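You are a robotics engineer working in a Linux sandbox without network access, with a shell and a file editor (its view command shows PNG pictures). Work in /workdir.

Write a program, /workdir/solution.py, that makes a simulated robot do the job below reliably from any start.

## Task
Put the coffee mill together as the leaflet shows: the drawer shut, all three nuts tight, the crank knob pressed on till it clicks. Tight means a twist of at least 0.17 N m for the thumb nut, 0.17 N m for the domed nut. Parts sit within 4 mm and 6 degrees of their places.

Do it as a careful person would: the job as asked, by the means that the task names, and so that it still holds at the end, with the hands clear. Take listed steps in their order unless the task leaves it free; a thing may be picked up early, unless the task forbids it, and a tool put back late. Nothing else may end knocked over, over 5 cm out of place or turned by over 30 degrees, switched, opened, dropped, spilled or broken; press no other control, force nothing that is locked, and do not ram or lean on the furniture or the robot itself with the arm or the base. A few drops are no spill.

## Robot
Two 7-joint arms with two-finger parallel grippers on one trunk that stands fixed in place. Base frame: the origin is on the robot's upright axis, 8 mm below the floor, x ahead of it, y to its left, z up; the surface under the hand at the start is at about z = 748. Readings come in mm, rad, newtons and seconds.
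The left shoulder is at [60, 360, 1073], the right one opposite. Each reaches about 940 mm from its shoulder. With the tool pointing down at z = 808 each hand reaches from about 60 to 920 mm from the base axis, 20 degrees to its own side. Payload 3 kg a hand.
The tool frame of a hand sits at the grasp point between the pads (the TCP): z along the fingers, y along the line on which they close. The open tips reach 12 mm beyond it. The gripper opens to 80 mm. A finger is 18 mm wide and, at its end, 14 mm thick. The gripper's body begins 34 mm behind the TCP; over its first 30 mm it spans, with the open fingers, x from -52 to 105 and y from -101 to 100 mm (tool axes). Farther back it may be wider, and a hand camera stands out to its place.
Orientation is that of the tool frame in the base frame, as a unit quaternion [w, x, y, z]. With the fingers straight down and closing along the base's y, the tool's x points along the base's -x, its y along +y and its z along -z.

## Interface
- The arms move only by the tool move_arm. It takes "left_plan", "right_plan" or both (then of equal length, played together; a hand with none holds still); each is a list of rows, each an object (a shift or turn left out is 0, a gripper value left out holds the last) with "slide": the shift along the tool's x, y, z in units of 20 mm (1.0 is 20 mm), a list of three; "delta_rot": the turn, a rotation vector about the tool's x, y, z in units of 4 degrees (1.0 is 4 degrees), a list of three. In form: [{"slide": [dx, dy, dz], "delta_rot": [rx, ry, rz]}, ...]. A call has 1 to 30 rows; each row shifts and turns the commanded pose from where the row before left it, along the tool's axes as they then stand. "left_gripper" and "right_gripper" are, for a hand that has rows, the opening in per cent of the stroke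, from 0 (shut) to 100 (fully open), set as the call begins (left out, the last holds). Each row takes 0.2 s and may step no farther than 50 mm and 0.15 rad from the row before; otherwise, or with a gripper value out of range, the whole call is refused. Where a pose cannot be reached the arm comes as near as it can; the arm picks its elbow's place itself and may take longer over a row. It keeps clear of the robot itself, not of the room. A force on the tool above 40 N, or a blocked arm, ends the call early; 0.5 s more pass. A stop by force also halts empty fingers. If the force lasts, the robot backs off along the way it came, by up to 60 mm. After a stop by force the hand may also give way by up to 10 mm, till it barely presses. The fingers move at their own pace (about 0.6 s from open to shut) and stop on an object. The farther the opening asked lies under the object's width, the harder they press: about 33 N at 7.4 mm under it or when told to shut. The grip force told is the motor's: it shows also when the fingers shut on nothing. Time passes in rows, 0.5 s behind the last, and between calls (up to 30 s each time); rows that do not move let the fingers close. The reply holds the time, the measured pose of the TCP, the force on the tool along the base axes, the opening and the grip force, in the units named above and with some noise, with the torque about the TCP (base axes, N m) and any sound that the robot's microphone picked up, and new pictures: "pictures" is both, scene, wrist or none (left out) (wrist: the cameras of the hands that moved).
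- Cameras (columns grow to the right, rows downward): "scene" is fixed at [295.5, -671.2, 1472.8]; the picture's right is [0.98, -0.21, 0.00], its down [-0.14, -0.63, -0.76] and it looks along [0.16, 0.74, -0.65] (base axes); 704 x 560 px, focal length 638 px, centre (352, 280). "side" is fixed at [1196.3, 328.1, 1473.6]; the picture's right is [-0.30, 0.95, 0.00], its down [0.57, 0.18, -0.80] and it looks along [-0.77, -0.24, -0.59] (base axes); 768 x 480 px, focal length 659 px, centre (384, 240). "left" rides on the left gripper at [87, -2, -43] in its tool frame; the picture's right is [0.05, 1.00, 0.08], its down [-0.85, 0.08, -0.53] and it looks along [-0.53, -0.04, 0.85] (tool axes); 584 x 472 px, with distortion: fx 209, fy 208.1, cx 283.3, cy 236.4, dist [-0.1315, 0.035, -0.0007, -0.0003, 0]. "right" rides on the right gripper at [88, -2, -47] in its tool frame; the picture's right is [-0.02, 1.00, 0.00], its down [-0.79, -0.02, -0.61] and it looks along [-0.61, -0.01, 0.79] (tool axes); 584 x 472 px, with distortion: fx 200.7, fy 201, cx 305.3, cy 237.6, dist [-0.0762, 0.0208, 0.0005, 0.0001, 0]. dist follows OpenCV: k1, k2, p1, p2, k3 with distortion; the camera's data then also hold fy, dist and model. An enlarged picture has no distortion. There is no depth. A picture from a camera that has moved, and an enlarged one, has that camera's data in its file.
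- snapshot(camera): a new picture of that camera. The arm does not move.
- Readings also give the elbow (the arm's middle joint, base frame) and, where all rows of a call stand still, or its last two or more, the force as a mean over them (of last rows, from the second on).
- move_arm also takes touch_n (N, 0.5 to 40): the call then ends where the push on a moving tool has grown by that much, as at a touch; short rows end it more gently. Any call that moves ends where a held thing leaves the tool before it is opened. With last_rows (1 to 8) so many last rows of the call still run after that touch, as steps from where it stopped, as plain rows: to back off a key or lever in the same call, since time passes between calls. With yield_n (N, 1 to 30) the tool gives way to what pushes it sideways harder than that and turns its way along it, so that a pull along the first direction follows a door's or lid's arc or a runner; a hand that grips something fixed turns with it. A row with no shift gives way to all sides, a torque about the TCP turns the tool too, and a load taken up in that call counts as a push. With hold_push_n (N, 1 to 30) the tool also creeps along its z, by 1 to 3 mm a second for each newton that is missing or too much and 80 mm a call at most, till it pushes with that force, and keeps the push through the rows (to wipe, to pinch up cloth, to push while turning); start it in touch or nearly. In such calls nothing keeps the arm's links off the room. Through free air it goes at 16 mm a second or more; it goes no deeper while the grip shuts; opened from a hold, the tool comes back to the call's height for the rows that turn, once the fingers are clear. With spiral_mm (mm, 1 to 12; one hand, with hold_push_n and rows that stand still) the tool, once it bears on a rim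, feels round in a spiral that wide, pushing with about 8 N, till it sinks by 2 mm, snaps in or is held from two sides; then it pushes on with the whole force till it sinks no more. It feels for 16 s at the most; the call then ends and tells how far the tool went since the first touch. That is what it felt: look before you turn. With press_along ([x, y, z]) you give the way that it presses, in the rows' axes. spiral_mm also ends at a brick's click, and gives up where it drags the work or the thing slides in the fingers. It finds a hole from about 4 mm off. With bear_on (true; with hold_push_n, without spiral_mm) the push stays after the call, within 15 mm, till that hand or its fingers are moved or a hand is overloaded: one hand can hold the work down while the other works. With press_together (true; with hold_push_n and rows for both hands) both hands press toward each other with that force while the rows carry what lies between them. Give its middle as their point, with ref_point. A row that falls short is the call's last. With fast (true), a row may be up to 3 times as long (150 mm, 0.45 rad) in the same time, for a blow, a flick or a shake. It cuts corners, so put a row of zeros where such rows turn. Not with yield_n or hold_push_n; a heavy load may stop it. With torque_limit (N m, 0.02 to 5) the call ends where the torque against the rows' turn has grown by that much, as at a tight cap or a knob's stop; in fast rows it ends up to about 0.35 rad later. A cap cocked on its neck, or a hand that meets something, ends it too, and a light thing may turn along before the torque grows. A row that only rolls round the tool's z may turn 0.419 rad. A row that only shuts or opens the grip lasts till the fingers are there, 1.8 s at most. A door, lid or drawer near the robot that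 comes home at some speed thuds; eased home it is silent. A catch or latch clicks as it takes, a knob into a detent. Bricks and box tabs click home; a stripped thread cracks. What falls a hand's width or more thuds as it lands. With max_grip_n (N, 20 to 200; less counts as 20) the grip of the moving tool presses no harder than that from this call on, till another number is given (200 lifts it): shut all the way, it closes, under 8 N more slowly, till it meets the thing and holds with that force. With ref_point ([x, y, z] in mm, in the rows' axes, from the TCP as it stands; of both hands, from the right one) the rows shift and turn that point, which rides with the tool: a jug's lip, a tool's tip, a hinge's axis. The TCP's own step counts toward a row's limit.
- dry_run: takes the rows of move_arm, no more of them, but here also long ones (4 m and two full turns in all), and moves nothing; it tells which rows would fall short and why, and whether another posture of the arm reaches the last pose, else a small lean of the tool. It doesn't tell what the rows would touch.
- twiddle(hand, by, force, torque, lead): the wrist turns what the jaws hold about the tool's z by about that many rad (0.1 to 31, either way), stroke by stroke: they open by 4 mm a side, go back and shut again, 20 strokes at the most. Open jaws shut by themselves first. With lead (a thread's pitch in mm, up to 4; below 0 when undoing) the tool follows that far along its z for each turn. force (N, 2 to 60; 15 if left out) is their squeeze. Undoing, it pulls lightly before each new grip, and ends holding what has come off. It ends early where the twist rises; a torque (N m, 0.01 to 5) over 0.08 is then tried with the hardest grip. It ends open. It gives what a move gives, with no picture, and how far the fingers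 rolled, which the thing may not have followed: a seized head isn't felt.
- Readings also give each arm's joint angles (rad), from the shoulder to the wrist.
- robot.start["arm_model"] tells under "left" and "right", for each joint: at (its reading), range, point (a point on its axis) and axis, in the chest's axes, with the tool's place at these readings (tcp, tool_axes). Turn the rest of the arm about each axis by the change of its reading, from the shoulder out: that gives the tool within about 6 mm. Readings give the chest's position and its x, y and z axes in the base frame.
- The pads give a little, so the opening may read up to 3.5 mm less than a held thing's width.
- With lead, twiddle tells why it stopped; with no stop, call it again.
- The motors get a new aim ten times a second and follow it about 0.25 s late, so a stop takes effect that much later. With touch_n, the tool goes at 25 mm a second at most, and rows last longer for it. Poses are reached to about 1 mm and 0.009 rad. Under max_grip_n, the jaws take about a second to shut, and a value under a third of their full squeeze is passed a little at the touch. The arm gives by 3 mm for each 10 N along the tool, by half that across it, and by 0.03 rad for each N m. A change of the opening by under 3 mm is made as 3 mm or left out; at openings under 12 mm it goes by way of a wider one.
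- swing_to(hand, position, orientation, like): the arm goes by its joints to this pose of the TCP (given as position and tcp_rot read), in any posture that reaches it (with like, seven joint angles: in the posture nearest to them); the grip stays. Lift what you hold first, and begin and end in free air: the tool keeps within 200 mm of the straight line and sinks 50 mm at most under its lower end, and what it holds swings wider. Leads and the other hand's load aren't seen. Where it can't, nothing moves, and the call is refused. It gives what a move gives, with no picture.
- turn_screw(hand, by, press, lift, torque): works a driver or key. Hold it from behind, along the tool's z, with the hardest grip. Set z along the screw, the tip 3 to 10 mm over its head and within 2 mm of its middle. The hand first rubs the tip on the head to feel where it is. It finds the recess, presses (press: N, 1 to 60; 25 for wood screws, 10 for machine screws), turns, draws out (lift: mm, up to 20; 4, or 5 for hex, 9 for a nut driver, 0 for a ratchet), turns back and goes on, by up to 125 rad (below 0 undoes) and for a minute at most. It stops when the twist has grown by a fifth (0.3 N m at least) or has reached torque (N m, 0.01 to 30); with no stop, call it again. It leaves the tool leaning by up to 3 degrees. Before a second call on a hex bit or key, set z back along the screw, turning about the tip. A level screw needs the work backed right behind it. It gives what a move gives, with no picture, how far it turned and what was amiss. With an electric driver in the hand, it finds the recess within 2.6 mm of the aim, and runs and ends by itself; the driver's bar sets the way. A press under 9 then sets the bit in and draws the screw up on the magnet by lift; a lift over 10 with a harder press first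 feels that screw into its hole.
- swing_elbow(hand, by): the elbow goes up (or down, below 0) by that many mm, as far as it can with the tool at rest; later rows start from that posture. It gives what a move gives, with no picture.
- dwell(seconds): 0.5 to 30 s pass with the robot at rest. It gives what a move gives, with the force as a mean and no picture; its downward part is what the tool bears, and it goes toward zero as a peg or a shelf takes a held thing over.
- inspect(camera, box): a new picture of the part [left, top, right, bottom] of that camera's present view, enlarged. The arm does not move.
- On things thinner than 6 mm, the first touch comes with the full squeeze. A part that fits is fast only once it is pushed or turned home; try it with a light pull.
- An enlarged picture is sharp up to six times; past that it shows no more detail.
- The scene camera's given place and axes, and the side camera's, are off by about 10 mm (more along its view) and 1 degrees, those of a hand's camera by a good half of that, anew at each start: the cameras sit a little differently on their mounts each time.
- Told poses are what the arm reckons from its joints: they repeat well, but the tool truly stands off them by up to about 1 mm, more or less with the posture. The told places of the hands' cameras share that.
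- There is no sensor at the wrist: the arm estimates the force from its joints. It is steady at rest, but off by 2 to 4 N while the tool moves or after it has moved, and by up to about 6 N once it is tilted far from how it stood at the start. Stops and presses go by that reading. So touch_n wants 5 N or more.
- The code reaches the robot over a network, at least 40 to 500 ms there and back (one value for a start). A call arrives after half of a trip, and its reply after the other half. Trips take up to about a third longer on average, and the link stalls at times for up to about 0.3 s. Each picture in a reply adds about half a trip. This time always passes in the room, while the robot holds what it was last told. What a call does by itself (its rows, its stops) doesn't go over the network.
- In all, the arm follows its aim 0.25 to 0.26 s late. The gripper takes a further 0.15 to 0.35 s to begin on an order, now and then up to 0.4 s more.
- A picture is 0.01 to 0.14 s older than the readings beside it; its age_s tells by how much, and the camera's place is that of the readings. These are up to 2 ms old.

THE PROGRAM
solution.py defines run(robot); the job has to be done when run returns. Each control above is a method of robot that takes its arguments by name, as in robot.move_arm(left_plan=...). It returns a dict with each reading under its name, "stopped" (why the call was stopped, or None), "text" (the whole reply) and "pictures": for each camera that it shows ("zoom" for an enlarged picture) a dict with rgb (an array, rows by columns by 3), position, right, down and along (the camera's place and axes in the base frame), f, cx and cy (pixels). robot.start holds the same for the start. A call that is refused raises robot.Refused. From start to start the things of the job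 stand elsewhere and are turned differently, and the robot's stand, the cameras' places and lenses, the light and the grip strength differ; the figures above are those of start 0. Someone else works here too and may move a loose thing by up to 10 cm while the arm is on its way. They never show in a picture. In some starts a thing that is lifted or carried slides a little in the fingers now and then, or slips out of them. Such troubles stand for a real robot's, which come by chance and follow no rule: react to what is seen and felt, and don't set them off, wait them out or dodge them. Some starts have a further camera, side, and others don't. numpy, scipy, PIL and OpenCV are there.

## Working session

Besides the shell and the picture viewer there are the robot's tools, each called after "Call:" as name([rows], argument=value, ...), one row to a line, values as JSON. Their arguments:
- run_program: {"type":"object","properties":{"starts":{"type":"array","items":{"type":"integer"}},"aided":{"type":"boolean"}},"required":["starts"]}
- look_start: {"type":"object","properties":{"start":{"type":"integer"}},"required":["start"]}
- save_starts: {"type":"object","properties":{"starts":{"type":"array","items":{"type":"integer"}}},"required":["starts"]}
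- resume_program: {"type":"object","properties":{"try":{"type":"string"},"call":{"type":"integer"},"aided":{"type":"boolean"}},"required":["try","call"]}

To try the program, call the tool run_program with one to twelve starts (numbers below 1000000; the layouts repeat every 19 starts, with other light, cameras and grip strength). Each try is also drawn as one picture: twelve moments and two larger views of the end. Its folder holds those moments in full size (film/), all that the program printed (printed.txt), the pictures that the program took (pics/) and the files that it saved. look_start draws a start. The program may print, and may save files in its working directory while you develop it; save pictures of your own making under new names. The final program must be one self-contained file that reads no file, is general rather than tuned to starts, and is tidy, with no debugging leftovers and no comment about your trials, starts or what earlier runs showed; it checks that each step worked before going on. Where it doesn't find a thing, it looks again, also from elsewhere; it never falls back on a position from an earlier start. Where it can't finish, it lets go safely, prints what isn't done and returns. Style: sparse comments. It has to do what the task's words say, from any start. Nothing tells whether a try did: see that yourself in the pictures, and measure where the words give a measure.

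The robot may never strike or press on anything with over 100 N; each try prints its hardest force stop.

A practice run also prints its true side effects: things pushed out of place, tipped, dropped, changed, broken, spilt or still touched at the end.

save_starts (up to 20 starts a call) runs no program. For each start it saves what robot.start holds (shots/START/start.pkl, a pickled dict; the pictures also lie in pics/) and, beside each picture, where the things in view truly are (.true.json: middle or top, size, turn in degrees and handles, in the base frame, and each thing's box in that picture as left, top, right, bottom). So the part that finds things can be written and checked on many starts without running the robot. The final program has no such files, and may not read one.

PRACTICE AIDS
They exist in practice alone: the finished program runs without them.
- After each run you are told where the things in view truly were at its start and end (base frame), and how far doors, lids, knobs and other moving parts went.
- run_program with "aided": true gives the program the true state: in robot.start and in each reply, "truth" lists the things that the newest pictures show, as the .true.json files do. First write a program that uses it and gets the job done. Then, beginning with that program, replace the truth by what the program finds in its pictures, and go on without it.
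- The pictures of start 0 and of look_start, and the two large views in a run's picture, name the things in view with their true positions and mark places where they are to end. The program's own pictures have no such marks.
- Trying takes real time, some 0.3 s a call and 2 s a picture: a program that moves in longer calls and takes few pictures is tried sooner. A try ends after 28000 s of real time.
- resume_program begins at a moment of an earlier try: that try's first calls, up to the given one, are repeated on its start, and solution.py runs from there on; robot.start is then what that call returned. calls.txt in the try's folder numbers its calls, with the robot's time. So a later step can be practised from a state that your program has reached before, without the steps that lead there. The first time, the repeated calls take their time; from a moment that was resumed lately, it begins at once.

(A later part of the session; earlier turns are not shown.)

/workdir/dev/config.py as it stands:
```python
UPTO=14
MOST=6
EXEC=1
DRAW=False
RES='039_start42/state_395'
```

```bash
cd /workdir && cat src/c_parts.py
```

```text
# ---------------------------------------------------------------- the mill (nominal mm; each start has its own scale)

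CASE_TOP, CASE_FRONT, CASE_FLOOR, CASE_LEDGE = 95.0, 56.9, 11.6, 66.3
STUD_X, STUD_SHOULDER, STUD_TOP = 59.1, 143.4, 162.0
DRAWER_HALF, DRAWER_KNOB = 39.55, (0, -23.0, 23.8)
LID_KNOB_Y, CRANK_PIN_X, REST_TOP = 30.45, 85.9, 13.3


def segment(r, y, z, n=25):
    a = np.linspace(np.arcsin(y / r), np.pi - np.arcsin(y / r), n)
    return np.c_[r * np.cos(a), r * np.sin(a), np.full(n, z)]


def cog(z):
    a = np.radians(np.arange(4)[:, None] * 90 + 3.75 * np.array([2, 3, 6, 7, 9, 10, 14, 15, 17, 18, 21, 22])).ravel()
    r = np.tile([17.5, 19.0, 19.0, 17.5], 12)
    return np.c_[r * np.cos(a), r * np.sin(a), np.full(48, z)]


def square_hole():
    return block(-3.55, 3.55, -3.55, 3.55, 7.4, 7.52)


def case_mesh():
    def face(a, z0, z1, y):
        return np.array([[a, y, z1], [a, y, z0], [-a, y, z0], [-a, y, z1]])

    stud = lathe((5.24, CASE_TOP), (5.24, STUD_SHOULDER), (2.85, STUD_SHOULDER), (2.85, 160.5), (1.9, STUD_TOP), n=20)
    walls = loft([face(40.66, 11.42, 53.46, 48), face(40.66, 11.42, 53.46, -CASE_FRONT),
                  face(64.5, 11.41, 84.25, -CASE_FRONT), face(64.5, 11.41, 84.25, CASE_FRONT)])
    return (block(-73.8, 73.8, -CASE_LEDGE, CASE_LEDGE, 0.9, 11.4) + walls + holed_plate(72.2, 62.65, 23.4, 84.25, CASE_TOP)
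            + block(-23.85, 23.85, -CASE_FRONT - 0.1, -CASE_FRONT, 63.6, 76.6)
            + stud.moved(shift(STUD_X)) + stud.moved(shift(-STUD_X)))


def part_meshes():
    hole, rail = lathe((3.43, -0.02), (3.43, 7.27), n=24), block(-3.7, 3.7, -46, 46, 4, REST_TOP)
    return {
        'case': case_mesh(),
        'drawer': loft([oblong(-39.55, 39.55, 0, 101.1, 0), oblong(-39.55, 39.55, 0, 101.1, 40.1),
                        oblong(-35.58, 35.58, 0.1, 97.1, 40.1), oblong(-35.58, 35.58, 0.1, 97.1, 3.5)])
        + block(-45.17, 45.17, -7.8, 0.2, 0.7, 45.8)
        + lathe((4.1, 7.8), (4.1, 19.5), (9.55, 19.5), (9.55, 27.6), n=24).moved(shift(z=23.8) @ turn(EX, 90)),
        'ring': lathe((22.88, 0.2), (22.88, 21.4), (26.7, 21.4), (26.7, 31.8), (17.9, 31.8), (17.9, 0.2), closed=True),
        'spindle': lathe((2.4, 0), (2.4, 7.3), (15.3, 7.3), (15.3, 13.5), (6.5, 41.3), (4.73, 41.3), (4.73, 110.6), n=24)
        + block(-3.15, 3.15, -3.15, 3.15, 110.6, 128.6) + lathe((2.83, 128.6), (2.83, 138.5), (1.85, 140), n=20),
        'hopper': lathe((30.47, 0.5), (30.47, 13.5), (49.5, 38.45), (49.5, 47.5), (46.6, 47.5), (46.6, 39.5),
                        (25.86, 11.2), (27.2, 10.6), (27.2, 0.5), closed=True, n=60),
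        'bridge': block(-70.45, 70.45, -10.4, 10.4, 0, 7.25) + lathe((5.2, -0.02), (5.2, 7.27), n=24)
        + hole.moved(shift(STUD_X)) + hole.moved(shift(-STUD_X)),
        'thumb nut': lathe((7.5, 0), (7.5, 2.9), (11.8, 2.9), (11.8, 12), (9.5, 12.65), (4, 12.65), (3.2, 11.88))
        + lathe((3.2, 11), (3.2, 11.9)),
        'lid': loft([segment(45.55, 12.35, 0), segment(45.55, 12.35, 6.05)])
        + loft([segment(50.8, 11.6, 6.05), segment(50.8, 11.6, 8.45)])
        + lathe((4.66, 8.45), (4.66, 11.3), (6.65, 13.3), (6.65, 22.3), (5.15, 23.8), n=24).moved(shift(y=LID_KNOB_Y)),
        'sleeve': lathe((8.6, 0), (8.6, 12.65), (5.5, 12.65), (5.2, 0), closed=True),
        'setting ring': loft([cog(0), cog(7.5)]) + square_hole(),
        'crank': block(-10.32, 10.32, -10.32, 10.32, 0, 10.6) + block(-3.62, 3.62, -3.62, 3.62, -0.02, 10.62)
        + block(10.32, 93.3, -6.55, 6.55, 0.9, 6.4)
        + lathe((3.8, 6.4), (3.8, 23.7), (2.8, 24.7), n=20).moved(shift(CRANK_PIN_X)),
        'domed nut': lathe((7.47, 0), (7.47, 3.15), (10.9, 3.15), (10.9, 12.25), (7.5, 12.65), (7.5, 15.15),
                           (3.65, 18.55)),
        'knob': lathe((4.6, 12), (4.6, 0), (10.43, 0), (10.43, 17.73))
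        + lathe((10.5, 17.73), (15.07, 23.7), (15.07, 34.2), (12.7, 37.55), (6.2, 39.9)),
        'rest': block(-66.5, 66.5, -47, 47, 0, 4) + rail.moved(shift(40.5)) + rail.moved(shift(-40.5)),
        'holder': block(-28.6, 28.6, -28.6, 28.6, 0, 5) + lathe((22.9, 5), (22.9, 22.7), (16.5, 22.7), (16.5, 10.5)),
    }


def leaflet_meshes(width):
    """The lower rim of the leaning leaflet, by which it is found, and the room that it takes up."""
    a = width / 2
    bars = block(-a, a, 0, 2, 0, 1), block(-a, 2 - a, 2, 130, 0, 1), block(a - 2, a, 2, 130, 0, 1)
    solid = loft([oblong(-a - 10, a + 10, 0, 0.95 * a, 0), oblong(-a - 10, a + 10, 0.93 * a, 0.95 * a, 1.29 * a)])
    return [bar.moved(turn(EX, 54)) for bar in bars], solid


ROUND = 24
TURNS = {'case': 1, 'drawer': 1, 'spindle': 4, 'bridge': 2, 'lid': 1, 'setting ring': 4, 'crank': 1,
         'rest': 2, 'holder': 4}
# the ways in which a part can lie, other than upright
TIPPED = {
    'drawer': [turn(EY, 90), turn(EY, -90), turn(EX, 183.2), turn(EX, -90)],
    'ring': [turn(EY, 79.8), turn(EY, 180)],
    'spindle': [turn(EY, 95.7)],
    'hopper': [turn(EY, 63.4), turn(EY, 180)],
    'bridge': [turn(EX, 90)],
    'thumb nut': [turn(EY, 90), turn(EY, 180)],
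    'lid': [turn(EX, 132), turn(EX, -134.5), turn(EX, 180)],
    'sleeve': [turn(EY, 90)],
    'setting ring': [turn(EY, 90)],
    'crank': [turn(EX, 90), turn(EX, -90), turn(EY, 190.2)],
    'domed nut': [turn(EY, 90), turn(EY, 139)],
    'knob': [turn(EY, 78.9), turn(EY, 180)],
    'holder': [turn(EY, 180)],
}
# the ranges of log(red / green), log(green / blue) and log(brightness)
BRASS, STEEL = ((-0.1, 0.7, 3.3), (0.55, 3.0, 5.1)), ((-0.2, -0.15, 4.0), (0.3, 0.42, 5.5))
IRON, WOOD = ((-0.5, -0.25, 2.0), (0.35, 0.45, 3.8)), ((0.05, 0.15, 3.5), (0.55, 1.2, 5.3))
STUFF = {'ring': STEEL, 'spindle': STEEL, 'sleeve': STEEL, 'bridge': IRON, 'crank': IRON, 'lid': BRASS, 'thumb nut': BRASS,
         'setting ring': BRASS, 'domed nut': BRASS, 'hopper': ((0.6, -0.3, 2.8), (2.2, 1.6, 4.5))}
# where a part that lies on a wrong side can be pinched: x, y, z, its width there and the yaw of the pads
WAISTS = {'drawer': [(*DRAWER_KNOB, 18.6, -90)], 'ring': [(0, 0, 25.0, 53.0, 0)], 'hopper': [(0, 0, 7.0, 60.6, 0)],
          'thumb nut': [(0, 0, 6.0, 23.0, 0)], 'sleeve': [(0, 0, 6.3, 16.6, 0)], 'setting ring': [(0, 0, 3.7, 37.3, 0)],
          'domed nut': [(0, 0, 7.7, 21.4, 0)], 'knob': [(0, 0, 9.0, 20.5, 0)],
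          'crank': [(70, 0, 3.6, 13.1, 0), (CRANK_PIN_X, 0, 20.0, 7.2, 90), (CRANK_PIN_X, 0, 20.0, 7.2, -90)]}
# the heights at which a fallen part may come to lie in or on another thing
PERCHES = {'case': CASE_TOP, 'drawer': 3.5, 'lid': 8.45, 'rest': 4.0}
LOOK_ALIKE = {'thumb nut': 'domed nut', 'domed nut': 'thumb nut'}

# seat: the part's pose on the case; depth: its way in from the first contact; release: how far short of the seat the
# hand lets it go; slack: how far short it may come to rest; play: how far it may be turned while feeling for its way in
Fitting = namedtuple('Fitting', 'kind seat depth release slack play host', defaults=(0.0, 2.2, 0.0, None))
LEAFLET = [
    Fitting('drawer', shift(0, -CASE_FRONT, CASE_FLOOR), 101.0, release=59.0, slack=82.0),
    Fitting('ring', shift(z=74.5), 20.5),
    Fitting('spindle', shift(z=54.2), 52.0),
    Fitting('hopper', shift(z=CASE_TOP), 10.4),
    Fitting('bridge', shift(z=STUD_SHOULDER), 50.5, release=8.0, play=1.0, host='spindle'),
    Fitting('thumb nut', shift(STUD_X, 0, 150.8), 11.7, slack=8.8),
    Fitting('thumb nut', shift(-STUD_X, 0, 150.8), 11.7, slack=8.8),
    Fitting('lid', shift(z=136.4), 14.0),
    Fitting('lid', shift(z=136.4) @ turn(EZ, 180), 14.0),
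    Fitting('sleeve', shift(z=150.8), 43.2, host='spindle'),
    Fitting('setting ring', shift(z=164.8), 29.2, play=7.0, host='spindle'),
    Fitting('crank', shift(z=172.2), 21.8, play=7.0, host='spindle'),
    Fitting('domed nut', shift(z=182.8), 11.2, slack=8.8, host='spindle'),
    Fitting('knob', shift(CRANK_PIN_X, 0, 180.1), 16.8, slack=10.0, host='crank'),
]

# G: the tool's pose in the part's frame; exact: whether the part can be fitted from this grip
Grip = namedtuple('Grip', 'G width cost exact')
DOWN = pose(R=np.diag([-1.0, 1.0, -1.0]))
AT_DRAWER_KNOB = pose(DRAWER_KNOB) @ turn(EZ, -90) @ turn(EY, 41) @ DOWN @ shift(-3, 0, -6.5)


def slant(grip):
    return angle(-grip.G[:3, 2], EZ)


def pinches(kind, scale):
    return [Grip(pose(np.array(point) * scale) @ turn(EZ, side) @ turn(EY, pitch) @ turn(EZ, yaw) @ DOWN @ shift(aside, 0, -7.5),
                 width * scale, 0.0, False) for *point, width, side in WAISTS.get(kind, [])
            for pitch in range(20, 91 if point[0] == CRANK_PIN_X else 166, 5) for yaw in (0, 180) for aside in (-3.5, 3.5)]


def part_grips(scale):
    def grips(point, width, yaws=(0,), exact=15, roll=0, cost=0.0, pitches=(0, -15, 15, -26, 26, -36, 36, -45, 45)):
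        return [Grip(pose(np.array(point) * scale) @ turn(EX, roll) @ turn(EZ, yaw) @ turn(EY, pitch) @ DOWN,
                     width * scale, cost, abs(pitch) <= exact) for pitch in pitches for yaw in yaws]

    both, round_about, never = (0, 180), range(0, 360, 30), -1
    return {
        'case': [g for y in (-42.5, 42.5) for g in grips((0, y, 88), 41.3, both, pitches=(0,))],
        'drawer': [g for x in (-37.57, 37.57) for g in grips((x, 18, 40), 3.5, (90,), 20, pitches=(-20,))
                   + grips((x, 40, 38), 3.5, (90, -90), never)] + grips((0, 99.1, 38), 3.5, both, never, cost=2.0),
        'ring': grips((0, 0, 35.5), 52.6),
        'spindle': grips((0, 0, 123), 6.4, exact=26) + grips((-7.6, 0, 96), 9.2, exact=51, pitches=(-51,))
        + [g for x in (-1, 1) for g in grips((4 * x, 0, 58), 9.0, exact=never, pitches=(96 * x, 76 * x))],
        'hopper': grips((0, 44.8, 35.5), 4.6, both, roll=-33),
        'bridge': grips((0, 0, 14.5), 20.7, exact=0),
        'thumb nut': grips((0, 0, 15), 22),
        'lid': grips((0, LID_KNOB_Y, 24.5), 12, round_about),
        'sleeve': grips((0, 0, 14.2), 16),
        'setting ring': grips((0, 0, 13.6), 37.3, (0, 30, 60), 0),
        'crank': grips((0, 0, 14.5), 20.6, both, 0) + grips((35, 0, 14), 13.1, both, never, cost=1.0)
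        + grips((CRANK_PIN_X, 0, 21), 6, round_about, never, cost=3.0),
        'domed nut': grips((0, 0, 15.5), 21),
        'knob': grips((0, 0, 31), 29.3, pitches=(0, -15, 15)) + grips((-2.5, 0, 31.5), 29.3, exact=42, pitches=(-42,))
        + [g for x in (-1, 1) for g in grips((3 * x, 0, 29.5), 29.3, exact=never, pitches=(79 * x, 59 * x, 99 * x))]
        + grips((0, 7, 20), 39.3, both, never, -90, 2.0, (0,)),
    }
```

```bash
cd /workdir && cat src/d_arm.py src/e_bench.py
```

```text
# ---------------------------------------------------------------- arms

TIP, SPAN = 12.0, 712.0
STILL = {'slide': [0.0, 0.0, 0.0]}
WRIST_BOX = np.array([[-70, 88, -120, 120, -70, 62]])
FOREARM_BOX = np.array([[-300, 0, -120, 120, -58, 58]])


class Trouble(Exception):
    """A step did not work; the things named with it may no longer be where they were."""

    def __init__(self, message, *things):
        super().__init__(message)
        self.things = things


def hand_boxes(width):
    """The hand as boxes (x0, x1, y0, y1, z0, z1) in the tool frame."""
    w = width / 2
    finger = np.array([[-5.5, 5.5, w, w + 13.8, 9, TIP], [-8.8, 8.8, w, w + 14.2, -5, 9.5],
                       [-9.5, 9.5, w + 7, w + 22, -12, -5], [-10, 10, w + 12, w + 29, -19, -12],
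                       [-10.5, 10.5, w + 15, w + 36, -35, -19]])
    other = finger[:, [0, 1, 3, 2, 4, 5]] * [1, 1, -1, -1, 1, 1]
    body = [[-21, 21, -102, 102, -56, -34], [-27, 27, -103, 103, -76, -56], [-33, 33, -112, 112, -130, -76],
            [-53, -20, -19, 19, -90, -36], [70, 110, -20, 18, -82, -38], [30, 80, -9, 7, -104, -62],
            [-62, 62, -85, 85, -165, -110], [-55, 55, -55, 55, -260, -165]]
    return np.vstack([finger, other, body])


def pads_mesh(width):
    def face(y):
        half = np.array([[5.4, y, 12.25], [7.7, y, 10.9], [8.77, y, 8.5], [8.77, y, -5.2]])
        return np.vstack([half, half[::-1] * [-1, 1, 1]])

    pad = loft([face(width / 2), face(width / 2 + 9.45)])
    return pad + pad.moved(turn(EZ, 180))


def hand_mesh(width):
    """What the hand hides from its own camera, with a little to spare."""
    w = width / 2 - 0.25
    finger = (loft([oblong(-11, 11, w + 9, w + 42, -36), oblong(-11, 11, w + 10, w + 39, -24),
                    oblong(-9.5, 9.5, w + 7, w + 17, -5)]) + block(-9.2, 9.2, w, w + 15, -5.8, 11))
    return finger + finger.moved(turn(EZ, 180)) + block(-19, 22, -104, 104, -100, -32.5)


def tool_pose(p, yaw, lean=(0.0, 0.0, 0.0)):
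    return pose(p, rot(lean)) @ turn(EZ, yaw) @ DOWN


def lean_and_yaw(T):
    down = -T[:3, 2]
    lean = unit(np.cross(EZ, down)) * np.radians(angle(EZ, down))
    return lean, yaw_of(pose(R=rot(-lean)) @ T @ DOWN)


def drawn_back(T, way):
    """The tool's pose moved upward in the plane of the pads."""
    return pose(way * unit(EZ - T[2, 1] * T[:3, 1])) @ T


def between(A, B, step, step_turn=0.13):
    """Poses along the straight way from A (left out) to B."""
    d, r = B[:3, 3] - A[:3, 3], rotvec(B[:3, :3] @ A[:3, :3].T)
    n = int(max(1, np.ceil(norm(d) / step), np.ceil(norm(r) / step_turn)))
    return [pose(A[:3, 3] + d * t, rot(r * t) @ A[:3, :3]) for t in np.arange(1, n + 1) / n]


class Arm:
    def __init__(self, robot, side):
        self.robot, self.side = robot, side
        self.sign = 1 if side == 'left' else -1
        model = robot.start['arm_model'][side]
        self.chest = pose(robot.start['chest position'], np.array(robot.start['chest axes']).T)
        self.q_at, self.limits = np.array(model['at']), np.array(model['range'])
        self.pivots, self.axes = np.array(model['point']), unit(np.array(model['axis']))
        self.tool_at = pose(model['tcp'], np.array(model['tool_axes']).T)
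        self.shoulder = apply(self.chest, self.pivots[0])
        # what the told poses are off by: in base axes, in the tool's and in the camera's
        self.drift = self.offset = self.mount = np.eye(4)
        self.read(robot.start)
        self.aim = self.T
        self.lens = robot.start['pictures'].get(side) or robot.snapshot(camera=side)['pictures'][side]
        self.bracket = inv(self.T) @ camera_pose(self.lens)
        self.load = self.grip = self.hold = self.bias = None

    def read(self, reply):
        w, x, y, z = reply[self.side + '_tcp_rot']
        self.told = pose(reply[self.side + '_position'], Rotation.from_quat([x, y, z, w]).as_matrix())
        self.q = np.array(reply[self.side + '_joint angles'])
        self.elbow = np.array(reply[self.side + '_elbow'])
        self.force = np.array(reply[self.side + '_ft_force'])
        self.torque = np.array(reply[self.side + '_torque'])
        self.width = reply[self.side + '_grip_width']
        self.squeeze = reply[self.side + '_finger_force']
        self.stopped, self.text = reply['stopped'], reply['text']
        trace_reply(self, reply)  #DEV

    @property
    def T(self):
        return self.drift @ self.told @ self.offset

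    @property
    def camera(self):
        """The camera's pose in the tool frame."""
        return inv(self.offset) @ self.bracket @ self.mount

    def chain(self, q):
        T, pivots, axes = self.chest, [], []
        for pivot, axis, a in zip(self.pivots, self.axes, q - self.q_at):
            pivots.append(apply(T, pivot))
            axes.append(T[:3, :3] @ axis)
            R = rot(axis * a)
            T = T @ pose(pivot - R @ pivot, R)
        return T @ self.tool_at, np.array(pivots), np.array(axes)

    def bearing(self, p):
        return np.degrees(np.arctan2(p[1] - self.shoulder[1], p[0] - self.shoulder[0]))

    def easy_yaw(self, p):
        """The hand's yaw at p with the last joint in the middle of its range."""
        return self.bearing(p) + self.sign * np.degrees(self.limits[6].mean())

    def twist(self, T):
        return wrap(lean_and_yaw(T)[1] - self.easy_yaw(apply(T, [0, 0, -200])))

    def wrist(self, T):
        """The wrist's frame with the tool at T: x toward the hand, z as the tool's."""
        flange, z = apply(T, [0, 0, -207]), T[:3, 2]
        y = unit(np.cross(z, (flange - self.shoulder) * [1, 1, 0]))
        return pose(flange, np.c_[np.cross(y, z), y, z]) @ shift(-88)

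    def bulk(self, T, opening):
        """The hand, the wrist and the forearm, as (boxes, pose)."""
        wrist = self.wrist(T)
        back = self.shoulder - wrist[:3, 3]
        bend = np.arccos(np.clip((393 ** 2 + back @ back - 327 ** 2) / (2 * 393 * norm(back)), -1, 1))
        rise = 90 - angle(back, EZ) + np.degrees(bend)
        forearm = pose(wrist[:3, 3]) @ turn(EZ, self.bearing(wrist[:3, 3])) @ turn(EY, rise)
        return [(hand_boxes(opening), T), (WRIST_BOX, wrist), (FOREARM_BOX, forearm)]

    def strain(self, T):
        """How awkward it is to hold the tool at T; infinite where it is plainly out of reach."""
        flange = apply(T, [0, 0, -207]) - self.shoulder
        ahead = flange * [1, 1, 0]
        wrist = flange - 88 * unit(ahead - (ahead @ T[:3, 2]) * T[:3, 2])
        span, twist, lean = norm(wrist), abs(self.twist(T)), angle(-T[:3, 2], EZ)
        if not 235 < span < SPAN or norm(wrist[:2]) < 200 or twist > 140 or lean > 53:
            return np.inf
        return (twist / 100) ** 4 + ((span - 460) / 215) ** 8 + lean / 8

    def drawn_in(self, T, spare=5.0):
        """T moved level toward the shoulder as far as the arm needs to reach it."""
        wrist = self.wrist(T)[:3, 3] - self.shoulder
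        excess = norm(wrist[:2]) - np.sqrt(max((SPAN - spare) ** 2 - wrist[2] ** 2, 0))
        return pose(-max(excess, 0) * unit(wrist * [1, 1, 0])) @ T

    def posture(self, T):
        """Joint angles, elbow up and well inside their ranges, that reach T; None if there are none."""
        q = np.array([-self.sign * np.radians(self.bearing(T[:3, 3])), 0.4, 0, 1.9, 0, 0.85,
                      self.limits[6].mean() + self.sign * np.radians(self.twist(T))])
        ease = np.array([1, 1, 0.25, 1, 1, 1, 1])
        for _ in range(25):
            at, pivots, axes = self.chain(q)
            error = np.r_[(T[:3, 3] - at[:3, 3]) / 300, cv2.Rodrigues(T[:3, :3] @ at[:3, :3].T)[0].ravel()]
            if norm(error) < 3e-3:
                spare = np.minimum(q - self.limits[:, 0], self.limits[:, 1] - q)
                return q if (spare > [0.15, 0.1, 0.15, 0.12, 0.2, 0.2, 0.3]).all() and q[3] > 0.65 else None
            J = np.vstack([np.cross(axes, at[:3, 3] - pivots).T / 300, axes.T]) * ease
            step = ease * (J.T @ np.linalg.solve(J @ J.T + 2e-3 * np.eye(6), error))
            q = q + step * min(1.0, 0.5 / np.abs(step).max())
        return None

    def arc(self, A, B, step):
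        """Poses from A to B that go round the arm's column and keep the last joint inside its range."""
        def state(T):
            yaw = self.easy_yaw(apply(T, [0, 0, -200])) + self.twist(T)
            return np.r_[self.bearing(T[:3, 3]), norm((T[:3, 3] - self.shoulder)[:2]), T[2, 3], yaw, lean_and_yaw(T)[0]]

        a, b = state(A), state(B)
        way = np.hypot(norm((b - a)[1:3]), np.radians(b[0] - a[0]) * max(a[1], b[1]))
        n = int(max(way / step, (abs(b[3] - a[3]) + np.degrees(norm((b - a)[4:]))) / 7.5)) + 1
        column = shift(*self.shoulder[:2])
        return [tool_pose(apply(column @ turn(EZ, s[0]), [s[1], 0, s[2]]), s[3], s[4:])
                for s in np.linspace(a, b, n + 1)[1:]]

    def rows(self, rows, grip=None, **options):
        if grip is not None:
            options[self.side + '_gripper'] = float(np.clip(grip / 0.8, 0, 100))
        self.read(self.robot.move_arm(**{self.side + '_plan': rows}, **options))

    def follow(self, poses, rest=1, **options):
        """Moves through the poses; tells whether it got to the end without a stop."""
        rows = []
        for T in poses:
            step = self.offset @ inv(self.aim) @ T @ inv(self.offset)
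            step[:3, 3] = step[:3, 3].round(1)  # the robot takes shifts in tenths of a millimetre
            rows.append({'slide': (step[:3, 3] / 20).tolist(), 'delta_rot': (np.degrees(rotvec(step)) / 4).tolist()})
            self.aim = pose((self.aim @ inv(self.offset) @ step @ self.offset)[:3, 3], T)
        rows += [STILL] * rest
        for k in range(0, len(rows), 30):
            self.rows(rows[k:k + 30], **options)
            if self.stopped or 'out of reach' in self.text:
                self.aim = self.T
                return False
        return True

    def go(self, poses, **options):
        """Moves through free air."""
        if not self.follow(poses, **options) and (self.stopped or self.miss(poses[-1])[0] > 3):
            raise Trouble(f'the {self.side} arm stopped: {self.stopped or "out of reach"}')

    def move(self, T, step=30.0, **options):
        self.go(between(self.aim, T, step), **options)

    def miss(self, T):
        return norm(T[:3, 3] - self.T[:3, 3]), np.degrees(norm(rotvec(inv(T) @ self.T)))

    def home_in(self, T, within=0.35, point=(0, 0, 0), tries=4):
        """Small corrections in free air, till a point that rides with the tool is where T puts it."""
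        for k in range(tries):
            error = apply(T, point) - apply(self.T, point)
            if norm(error * [1, 1, 0.5]) < within and self.miss(T)[1] < 0.6:
                break
            self.aim = pose(error * (0.3 if k else 0.0)) @ self.T
            self.move(T)

    def touch(self, T, force=8.0, step=1.0):
        """Moves toward T; tells whether it met something on the way."""
        return not self.follow(between(self.aim, T, step), touch_n=force)

    def fingers(self, width):
        self.rows([STILL] * 2, grip=width, max_grip_n=200)

    def holds_load(self):
        return max(self.grip.width - 5, 0.4 * self.grip.width) < self.width < self.grip.width + 10

    def raise_elbow(self):
        aside = (self.elbow - self.shoulder) @ self.wrist(self.T)[:3, 1]
        if abs(aside) > 110:
            try:
                self.read(self.robot.swing_elbow(hand=self.side, by=250))
            except self.robot.Refused:
                return
            print('  elbow', self.side, round(aside), round((self.elbow - self.shoulder) @ self.wrist(self.T)[:3, 1]), self.q, self.miss(self.aim))  #DEV
            self.aim = self.T

    def tangled(self):
        return np.abs(self.q[[2, 4]]).max() > 2.0 or np.minimum(self.q - self.limits[:, 0], self.limits[:, 1] - self.q).min() < 0.06

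    def swing(self, T):
        """Goes by the joints to T, into the usual posture."""
        told = inv(self.drift) @ T @ inv(self.offset)
        orientation = np.roll(Rotation.from_matrix(told[:3, :3]).as_quat(), 1)
        self.read(self.robot.swing_to(hand=self.side, position=told[:3, 3].tolist(), orientation=orientation.tolist(),
                                      like=self.posture(T).tolist()))
        self.aim = self.T

    def look(self, points):
        """An enlarged picture from the hand's camera that takes in the points."""
        lens = self.lens
        size = np.array(lens['rgb'].shape[1::-1])
        X = apply(inv(self.T @ self.camera), points)
        X = np.c_[np.clip(X[:, :2] / np.maximum(X[:, 2:], 1.0), -1.6, 1.6), np.ones(len(X))]
        K = np.array([[lens['f'], 0, lens['cx']], [0, lens.get('fy', lens['f']), lens['cy']], [0, 0, 1]])
        pixels = cv2.projectPoints(X, np.zeros(3), np.zeros(3), K, np.array(lens.get('dist', [0.0] * 5), float))[0][:, 0]
        lo, hi = np.clip([pixels.min(0), pixels.max(0)], 0, size)
        half = size / 2 * np.clip(((hi - lo) / size).max(), 1 / 6, 1)
        middle = np.clip((lo + hi) / 2, half, size - half)
        box = [int(round(v)) for v in (*(middle - half), *(middle + half))]
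        reply = self.robot.inspect(camera=self.side, box=box)
        trace_picture(self, reply)  #DEV
        return self.view(reply['pictures']['zoom'], self.told, self.width)

    def view(self, picture, told, width):
        view = View(picture, [(hand_mesh(width), self.drift @ told @ self.offset)])
        view.T, view.source = self.drift @ view.T @ self.mount, (picture, told, width)
        return view


# ---------------------------------------------------------------- what stands where

class Thing:
    def __init__(self, kind, mesh, T):
        self.kind, self.mesh, self.T = kind, mesh, T
        self.seated, self.guesses = False, []  # guesses: where on the case it may have come to rest

    @property
    def solid(self):
        return self.mesh, self.T

    @property
    def middle(self):
        return self.corners().mean(0)

    @property
    def size(self):
        return norm(np.ptp(self.mesh.V, axis=0))

    def corners(self, margin=0.0):
        return apply(self.T, self.mesh.corners(margin))

    def cloud(self):
        return apply(self.T, self.mesh.cloud())

    def encloses(self, points):
        p = apply(inv(self.T), points)
        return ((p > self.mesh.V.min(0) - 0.5) & (p < self.mesh.V.max(0) + 0.5)).all(1)

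    def near(self, T, within=12.0):
        return norm(apply(self.T - T, self.mesh.corners()), axis=1).max() < within

    def tipped(self):
        return self.kind != 'spindle' and angle(self.T[:3, 2], EZ) > (130 if self.kind == 'knob' else 40)

    def turns(self):
        n = TURNS.get(self.kind, ROUND)
        return [turn(EZ, 360 * k / n) for k in range(n)]


def box_gap(boxes, T, points, most=30.0):
    """The least distance of the points from boxes that stand at T."""
    lo, hi = boxes[:, ::2], boxes[:, 1::2]
    p = (points - T[:3, 3]) @ T[:3, :3]
    p = p[((p > lo.min(0) - most) & (p < hi.max(0) + most)).all(1)]
    for a, b in zip(lo, hi):
        near = p[(p[:, 2] > a[2] - most) & (p[:, 2] < b[2] + most)]
        if len(near):
            most = min(most, norm(np.maximum(np.maximum(a - near, near - b), 0), axis=1).min())
    return most


def box_floors(boxes, T):
    return T[2, 3] + np.minimum(boxes[:, ::2] * T[2, :3], boxes[:, 1::2] * T[2, :3]).sum(1)


# T: the part's pose, turned the way round that suits the grip; opening: of the fingers as they come or go
Hold = namedtuple('Hold', 'cost arm grip T opening')


class Bench:
    """The things on the table, and the ways for a hand to get at them."""

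    def __init__(self, robot):
        self.robot = robot
        self.arms = [Arm(robot, 'left'), Arm(robot, 'right')]
        self.table, self.middle, self.things, self.lost = 742.0, 110.0, [], []
        self.case = self.goal = self.ground = None
        self.roomy = False
        self.set_scale(1.0)

    @property
    def site(self):
        return self.case.T if self.goal is None else self.goal

    def set_scale(self, scale):
        self.scale, self.grips = scale, part_grips(scale)
        self.meshes = {kind: mesh.scaled(scale) for kind, mesh in part_meshes().items()}
        for thing in self.things:
            thing.mesh = self.meshes.get(thing.kind, thing.mesh)

    def sized(self, T):
        return pose(T[:3, 3] * self.scale, T)

    def on_case(self, T):
        return self.case.T @ self.sized(T)

    def part(self, kind):
        return next(t for t in self.things if t.kind == kind)

    def loose(self):
        return [t for t in self.things if t.kind in self.grips and t not in self.mill()]

    def mill(self):
        return [self.case, *(t for t in self.things if t.seated)]

    def mill_mesh(self):
        return sum((t.mesh.moved(inv(self.case.T) @ t.T) for t in self.mill()[1:]), self.case.mesh)

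    def shift_mill(self, T):
        move = T @ inv(self.case.T)
        for thing in self.mill():
            thing.T = move @ thing.T

    def cloud(self, *but):
        return np.vstack([np.zeros((0, 3))] + [t.cloud() for t in self.things if t not in but])

    def solids(self, near, *but):
        return [t.solid for t in self.things if t not in but and norm(t.middle - near) < 220]

    def room(self, arm, T, opening, cloud):
        """The gap between the arm, with its tool at T, and all else; the fingertips may come right down to the table."""
        gap = 30.0
        for boxes, at in arm.bulk(T, opening):
            floors = box_floors(boxes, at) - self.table
            tips = (boxes[:, 4] > -13) & (floors > 0.3)
            gap = box_gap(boxes, at, cloud, min(gap, floors[~tips].min()))
        return gap

    def other(self, arm):
        return self.arms[arm is self.arms[0]]

    def berth(self, arm, p):
        """Where a hand waits while the other works at p; None if there is no such place near the table."""
        bearings = np.radians(np.arange(0, 61, 10)) * arm.sign
        places = arm.shoulder + np.c_[320 * np.cos(bearings), 320 * np.sin(bearings), 0 * bearings + 70]
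        places = places[(np.abs(places[:, 1] - self.middle) < 660) | (bearings == 0)]
        gaps = np.minimum(norm((places - p)[:, :2], axis=1), 420)
        return tool_pose(places[gaps.argmax()], 0) if gaps.max() > 320 else None

    def reaches(self, arm, T):
        return self.berth(self.other(arm), T[:3, 3]) is not None and arm.posture(T) is not None

    def holds(self, thing, T, grips=None, arms=None, cloud=None):
        """For each arm and grip, the best way to have the hand on the thing when it stands at T."""
        cloud = self.cloud(thing) if cloud is None else cloud
        cloud = cloud[norm((cloud - T[:3, 3])[:, :2], axis=1) < 420]
        poses = [T @ S for S in thing.turns()]
        for grip in grips or (pinches(thing.kind, self.scale) if thing.tipped() else self.grips[thing.kind]):
            tools = np.array(poses) @ grip.G
            downward = np.flatnonzero((tools[:, 2, 2] < -0.6) & (np.abs(tools[:, 2, 1]) < 0.7))
            for arm in arms or self.arms:
                best = None
                for strain, k in sorted((arm.strain(tools[k]) + 6 * abs(tools[k, 2, 1]), k) for k in downward):
                    if strain + grip.cost + 1 >= (best.cost if best else np.inf):
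                        break
                    gap, spare = self.finger_room(arm, tools[k], grip.width, cloud)
                    cost = strain + grip.cost + 12 / np.clip(gap, 0.1, 12) + 14 / spare - 1
                    if gap > 2 and (not best or cost < best.cost) and all(self.reaches(arm, shift(z=h) @ tools[k])
                                                                          for h in (0, 110)):
                        best = Hold(cost, arm, grip, poses[k], grip.width + spare)
                if best:
                    yield best

    def finger_room(self, arm, tool, width, cloud):
        """The gap round the hand on its way to a grip, and how much wider than the grip the fingers may be."""
        for spare in (14.0, 7.0):
            low = self.room(arm, tool, width + spare, cloud)
            gap = min(self.room(arm, drawn_back(tool, h), width + spare, cloud) for h in (4, 25)) if low > 0.8 else 0.0
            if gap > 4.5:
                break
        return gap, spare

    def travel(self, arm, T, opening=None):
        other = self.other(arm)
        berth = self.berth(other, T[:3, 3])
        if berth is None:
            raise Trouble('the hands would come too near each other')
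        aside = other.sign * (other.T[1, 3] - berth[1, 3]) > -10 and norm((other.T[:3, 3] - other.shoulder)[:2]) < 345
        if not aside or other.T[2, 3] < berth[2, 3] - 10:
            self.fly(other, berth)
        self.fly(arm, T, opening)

    def fly(self, arm, T, opening=None):
        """Up, across above everything in the way, and down to T."""
        cloud = self.cloud(arm.load)
        width = max(arm.width, opening or 0)
        load, pace = (arm.load.mesh.box(), 0.55) if arm.load else (None, 1.0)

        def gap(P):
            hand = min(self.room(arm, P, width, cloud), P[2, 3] - TIP - self.table)
            if not arm.load:
                return hand
            return min(hand, box_gap(load, P @ arm.hold, cloud), box_floors(load, P @ arm.hold)[0] - self.table + 8)

        start = arm.aim = arm.T
        for height in np.arange(min(start[2, 3], T[2, 3], self.table + 460), self.table + 480, 20):
            a, b = (arm.drawn_in(shift(z=height - P[2, 3]) @ P) if height > P[2, 3] else P for P in (start, T))
            across = arm.arc(a, b, 36 * pace)
            if all(gap(P) > 20 for P in [a, b, *across]):
                break
        rise = [*between(start, a, 25 * pace), a] if a is not start else []
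        sink = [b, *between(b, T, 18)] if b is not T else []
        arm.go(rise + across + sink, grip=opening)
        if T[2, 3] > self.table + 200:
            arm.raise_elbow()
        if T[2, 3] > self.table + 350 and arm.tangled():
            arm.swing(T)

    def park(self):
        for arm in sorted(self.arms, key=lambda arm: arm.T[2, 3]):
            berth = self.berth(arm, self.other(arm).shoulder)
            if arm.miss(berth)[0] > 10:
                self.fly(arm, berth)

    def refit(self, thing, views, prior, reach, T=None, axes=None):
        T = thing.T if T is None else T
        return fit(thing.mesh, T, views, prior, reach, self.solids(apply(T, thing.mesh.corners().mean(0)), thing), axes)
```

```bash
cd /workdir && cat dev/steps.py; echo ------; cat dev/exp2.py; echo -----; cat dev/ed.py; cat dev/tr.sh; ls runs | tail -30
```

```text
f=LEAFLET[4]; thing=B.part('bridge')
hold=B.fetch(thing,f); arm=hold.arm; wr=pose(R=inv(B.on_case(f.seat))@hold.T)
path=lambda way: B.way_in(f,way)@wr
B.line_up(arm,f,path)
left=lambda: (arm.T@arm.hold-path(0.0))[2,3]
P0=path(24)
tool=lambda x,y,way,r=0: P0@shift(x,y,way-24)@turn(EX,-r)@inv(arm.hold)
arm.go(between(arm.aim,tool(0,0,60),8)); arm.home_in(tool(0,0,55),point=arm.hold[:3,3],tries=2)
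arm.touch(tool(0,0,26),7,1.5); print('at',left())
for x,s in ((0,1),(0,-1),(1,1),(-1,-1),(-1,1),(1,-1),(2,1),(-2,-1)):
    arm.move(shift(z=26-left())@arm.T,2); arm.move(tool(x,3*s,25),1); arm.rows([STILL]*2); f0=arm.force; t0=arm.torque
    arm.touch(tool(x,3*s,17),6,1); e=left(); print('#',x,s,'edge',round(e,2),arm.force-f0)
    if e<20.5: continue
    for k in range(1,12):
        arm.follow([tool(x,3*s,e-2,k*s)],rest=0); d=arm.force-f0
        print('     ',k,round(left(),1),'F',round(d[2],1))
        if left()<e-1.0: break
arm.move(shift(z=26-left())@arm.T,2); arm.move(tool(0,0,26),1); B.check_hold(arm); B.sight_mill([B.look_at_mill(arm)])
------

import traceback, json, io
class Counted:
    def __init__(s,r,n=0): s.r=r; s.n=n; s.start=r.start; s.Refused=r.Refused; TR['robot']=s
    def __getattr__(s,k):
        f=getattr(s.r,k)
        def g(**a):
            s.n+=1; return f(**a)
        return g
def save(B,tag=''):
    ix=lambda t: None if t is None else B.things.index(t)
    if isinstance(tag,tuple): tag=(tag[0],ix(tag[1]))
    pickle.dump(dict(things=[(t.kind,None if t.kind in B.meshes else (t.mesh.V,t.mesh.F),t.T,t.seated) for t in B.things],table=B.table,scale=B.scale,ground=B.ground,roomy=B.roomy,
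      arms=[dict(drift=a.drift,offset=a.offset,mount=a.mount,hold=a.hold,bias=a.bias,lens=a.lens,bracket=a.bracket,load=ix(a.load),grip=a.load and next((k for k,g in enumerate(B.grips[a.load.kind]) if g is a.grip),tuple(a.grip))) for a in B.arms],
      middle=B.middle,model=B.robot.start['arm_model'],n=B.robot.n,tag=tag),open(f'state_{B.robot.n}.pkl','wb'))
    print('== saved',B.robot.n,tag,now())
def load(cls,robot,path):
    S=pickle.load(open(path,'rb')); robot.start['arm_model']=S['model']; robot.n=S['n']
    robot.start['pictures']={k:a['lens'] for k,a in zip(('left','right'),S['arms'])}
    B=cls(robot); B.table=S['table']; B.set_scale(S['scale']); B.ground=S['ground']; B.roomy=S.get('roomy',True); B.middle=S['middle']
    for k,m,T,se in S['things']:
        t=Thing(k,B.meshes[k] if m is None else Mesh(*m),T); t.seated=se; B.things.append(t)
    B.case=B.part('case')
    for a,d in zip(B.arms,S['arms']):
        a.__dict__.update(d); a.aim=a.T
        if a.load is not None: a.load=B.things[a.load]; a.grip=Grip(*a.grip) if isinstance(a.grip,tuple) else B.grips[a.load.kind][a.grip]
    return B,S['tag']
NAME={'case':'mill case','drawer':'grounds drawer','ring':'burr ring','spindle':'burr spindle','hopper':'bean hopper','bridge':'bridge bar','lid':'half lid','sleeve':'spacer sleeve','crank':'crank arm','knob':'crank knob'}
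def true(k,B=None,thing=None):
    L=[t for t in TR.get('last') or [] if t['name']==NAME.get(k,k)]
    if not L: return ''
    if thing is None: return f"T:{k[:3]} yaw {L[0]['yaw']:.0f}"
    t=min(L,key=lambda t:norm(t['centre']-thing.middle)); return f"T: d{t['centre']-thing.middle} yaw {wrap(t['yaw']-yaw_of(B.case.T)):.0f} tilt {t['tilt']}"
def on_trouble(B,e):
    tb=traceback.extract_tb(e.__traceback__); print('!! TROUBLE',now(),'>'.join(f.name for f in tb[1:]),'' if isinstance(e,Trouble) else f'BUG {e!r} line {tb[-1].lineno}')
    TR['troubles']=TR.get('troubles',0)+1
    if B.ground is not None: save(B,(14-len(B.mill())+1,None))
    if TR['troubles']>=TR.get('most',6): raise SystemError('too many troubles')
def run(robot):
    global print
    import builtins; LOG=open('log.txt','w'); print=lambda *a: builtins.print(*a,file=LOG,flush=True)
    robot=Counted(robot); C={}; exec(open('/workdir/dev/config.py').read(),C); TR['most']=C.get('MOST',6); TR['draw']=C.get('DRAW',True)
    try:
        if robot.start['t']>0: B,tag=load(Job,robot,'/workdir/runs/'+C['RES']+'.pkl')
        else:
            B=Job(robot); TR['draw']=False; B.insist(B.survey); tag='survey'; save(B,tag); TR['draw']=C.get('DRAW',True)
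        if tag=='survey' and C.get('EXEC'): tag=(14,None)
        if tag=='survey': B.insist(B.make_room); tag=(14,None); save(B,tag)
        undone=LEAFLET[14-tag[0]:C.get('UPTO',14)]
        if tag[1] is not None:
            real=B.mount
            def once(f): B.mount=real; return B.things[tag[1]]
            B.mount=once
        if C.get('EXEC'): exec(open('/workdir/dev/steps.py').read(),{**globals(),**locals()})
        else: B.assemble(undone); B.withdraw(); print('DONE',now())
    except (Exception) as e: print('FAILED',now(),traceback.format_exc()[-900:])
-----
import glob
def cut(f,a,b,new):
    p="/workdir/src/"+f; s=open(p).read(); i=s.index(a); j=s.index(b,i) if b else len(s); open(p,"w").write(s[:i]+new+s[j:])
def sub(a,b,n=1):
    hits=[(f,open(f).read()) for f in sorted(glob.glob('/workdir/src/*.py'))+['/workdir/dev/exp2.py','/workdir/dev/trace.py']]
    c=sum(s.count(a) for _,s in hits)
    assert c==n,(c,a)
    for f,s in hits:
        if a in s: open(f,'w').write(s.replace(a,b))
#!/bin/bash
# troubles of a run
for d in /workdir/runs/$1_start*; do echo "=== ${d##*start}"; grep -h "trying again\|TROUBLE\|FAILED\|DONE\|^## " $d/log.txt | sed 's/; trying again//; s/the \(left\|right\) arm stopped: stopped in row [0-9]* ([a-z]* hand): the held thing left.*/SLIP/; s/!! TROUBLE//; s/mount>put_on>//' | cut -c1-130 | awk '{if ($0 ~ /^ t=/) print; else if ($0 ~ /^(DONE|FAILED|## )/) print; else printf "%s", $0}'; done
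035_start32
035_start33
035_start34
035_start35
035_start36
035_start41
035_start45
035_start47
036_start22
036_start23
036_start34
036_start35
036_start36
036_start41
036_start45
036_start47
038_start52
038_start53
038_start60
038_start64
039_start35
039_start38
039_start39
039_start40
039_start42
039_start43
039_start46
039_start48
040_start42
041_start42
```

```bash
cd /workdir && cat dev/pecks.py; python3 dev/pecks.py 35 39 | grep -i bridge | cut -c1-600; head -c 2500 runs/040_start42/log.txt; ls runs/041_start42/pics | tail -5
```

```text
import glob,sys,collections,re
S=collections.defaultdict(list)
for f in sorted(glob.glob('/workdir/runs/*/log.txt')):
    r=int(f.split('/')[3][:3])
    if not int(sys.argv[1])<=r<=int(sys.argv[2]): continue
    kind=None;n=None
    for l in open(f):
        m=re.match(r'take (.*) (left|right) ',l)
        if m: kind=m.group(1)
        if l.startswith('  down to') and n is None: n=0
        if l.startswith('    peck'): n+=1
        if n is not None and (l.startswith(' mounted') or 'trying again' in l):
            S[kind].append(str(n)+('!' if 'trying' in l else '')); n=None
for k,v in S.items(): print(k,' '.join(v))
bridge 0 1 12 3 24 12 6 24 24 24 25 2 24 21 1
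   > 672.6 left 2.84 times; it has an f, cx and cy of its own
   > 672.6 right 2.84 times; it has an f, cx and cy of its own
take bridge left 1.0 lean 0 open 14 t=673 n=395
  see bridge [661.53  86.22 762.48] yaw -71.3 tilt 0.0 0.53 0.0
  see bridge [661.88  86.32 762.49] yaw -71.3 tilt 0.0 0.62 0.0
  width 21.6 21.6 39.8 z 13.8
  inhand [ 0.32  0.18 -0.05] yaw 0.1 tilt 0.2 0.72 21.6 vs grip [-0.14  0.21  0.52] yaw 0.1 tilt 0.3
  mill [-0.49  0.34  0.01] yaw -0.0 tilt 0.0 0.66
  mill [-0.07  0.05  0.08] yaw -0.0 tilt 0.0 0.64
  host [-0.53  0.05 57.57] yaw 0.1 tilt 0.3 [ -1.32   0.2  197.57] [(-87, 0.67), (-87, 0.67), (-86, 0.68), (-115, 0.54), (-83, 0.65), (-26, 0.54)] T:spi yaw -86
  inhand [-0.31 -0.08  0.25] yaw 0.0 tilt 0.1 0.72 21.6 vs grip [0.15 0.13 0.27] yaw 0.1 tilt 0.2
at 25.45966006477977
# 0 edge 22.06 [0.1 0.5 2.7]
   hard 22.16 [-0.5 -0.3 13.5]
      0.8 1.32 21.96 F -0.8 4.7
      -0.2 0.34 21.96 F -0.9 3.6
      -1.2 -0.08 21.96 F -0.6 3.7
      -2.2 -1.87 22.56 F -0.3 4.2
      -3.2 -3.16 22.46 F 0.7 3.5
      -4.2 -3.66 22.46 F 1.6 6.1
      -5.2 -4.37 22.56 F 1.6 6.4
      -6.2 -5.99 22.66 F 1.6 6.3
      -7.2 -7.18 22.66 F 2.5 6.5
      -8.2 -7.99 22.76 F 1.9 6.6
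# 45 edge 21.86 [ 1.6 -0.3  3.3]
   hard 22.16 [-2.3 -1.  11.9]
      0.8 1.57 22.06 F 0.3 5.5
      -0.2 0.73 22.16 F 0.9 5.0
      -1.2 -0.06 22.06 F 1.5 5.3
      -2.2 -1.35 22.16 F 1.5 6.2
      -3.2 -2.05 22.26 F 1.8 5.0
      -4.2 -3.11 22.26 F 1.9 5.6
      -5.2 -3.75 22.26 F 3.0 6.5
      -6.2 -5.25 22.26 F 2.3 5.7
      -7.2 -5.67 22.26 F 1.5 7.8
      -8.2 -7.21 22.56 F 1.5 8.0
# 90 edge 22.06 [ 0.  -1.1  2.6]
   hard 21.96 [ 0.2 -1.5  9.6]
      0.8 0.4 22.06 F -0.8 5.1
      -0.2 0.39 22.06 F -0.5 5.5
      -1.2 -1.09 22.26 F -1.4 5.2
      -2.2 -1.61 22.26 F -1.0 4.9
      -3.2 -3.0 22.36 F 0.6 5.3
      -4.2 -3.72 22.36 F 0.4 5.3
      -5.2 -4.9 22.56 F -0.7 5.0
      -6.2 -5.96 22.56 F 0.5 8.6
      -7.2 -6.49 22.76 F 0.7 9.1
      -8.2 -8.09 22.56 F 0.4 8.5
# 135 edge 22.16 [-1.4  0.7  1.6]
   hard 22.06 [-0.8  0.3  9.9]
      0.8 0.82 21.96 F 2.2 4.0
      -0.2 0.19 22.16 F 4.2 4.6
      -1.2 -0.79 22.16 F 4.7 4.5
      -2.2 -1.99 22.36 F 4.2 4.6
      -3.2 -2.84 22.26 F 3.2 3.8
      -4.2 -3.76 22.36 F 2.6 4.5
      -5.2 -4.6 22.36 F 2.1 5.2
      -6.2 -5.55 22.36 F 1.0 6.5
      -7.2 -6.04 22.36 F 0.2 7.2
      -8.2 -7.92 22.56 F 2.4 6.7
# 180 edge 21.96 [0.4 0.1 4. ]
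      0.8 1.57 21.96 F 0.2 6.4
      -0.2 0.09 22.06 F 0.7 5.7
      -1.2 -0.24 22.06 F 0.8453_zoom.png
584_zoom.json
584_zoom.png
585_zoom.json
585_zoom.png
```

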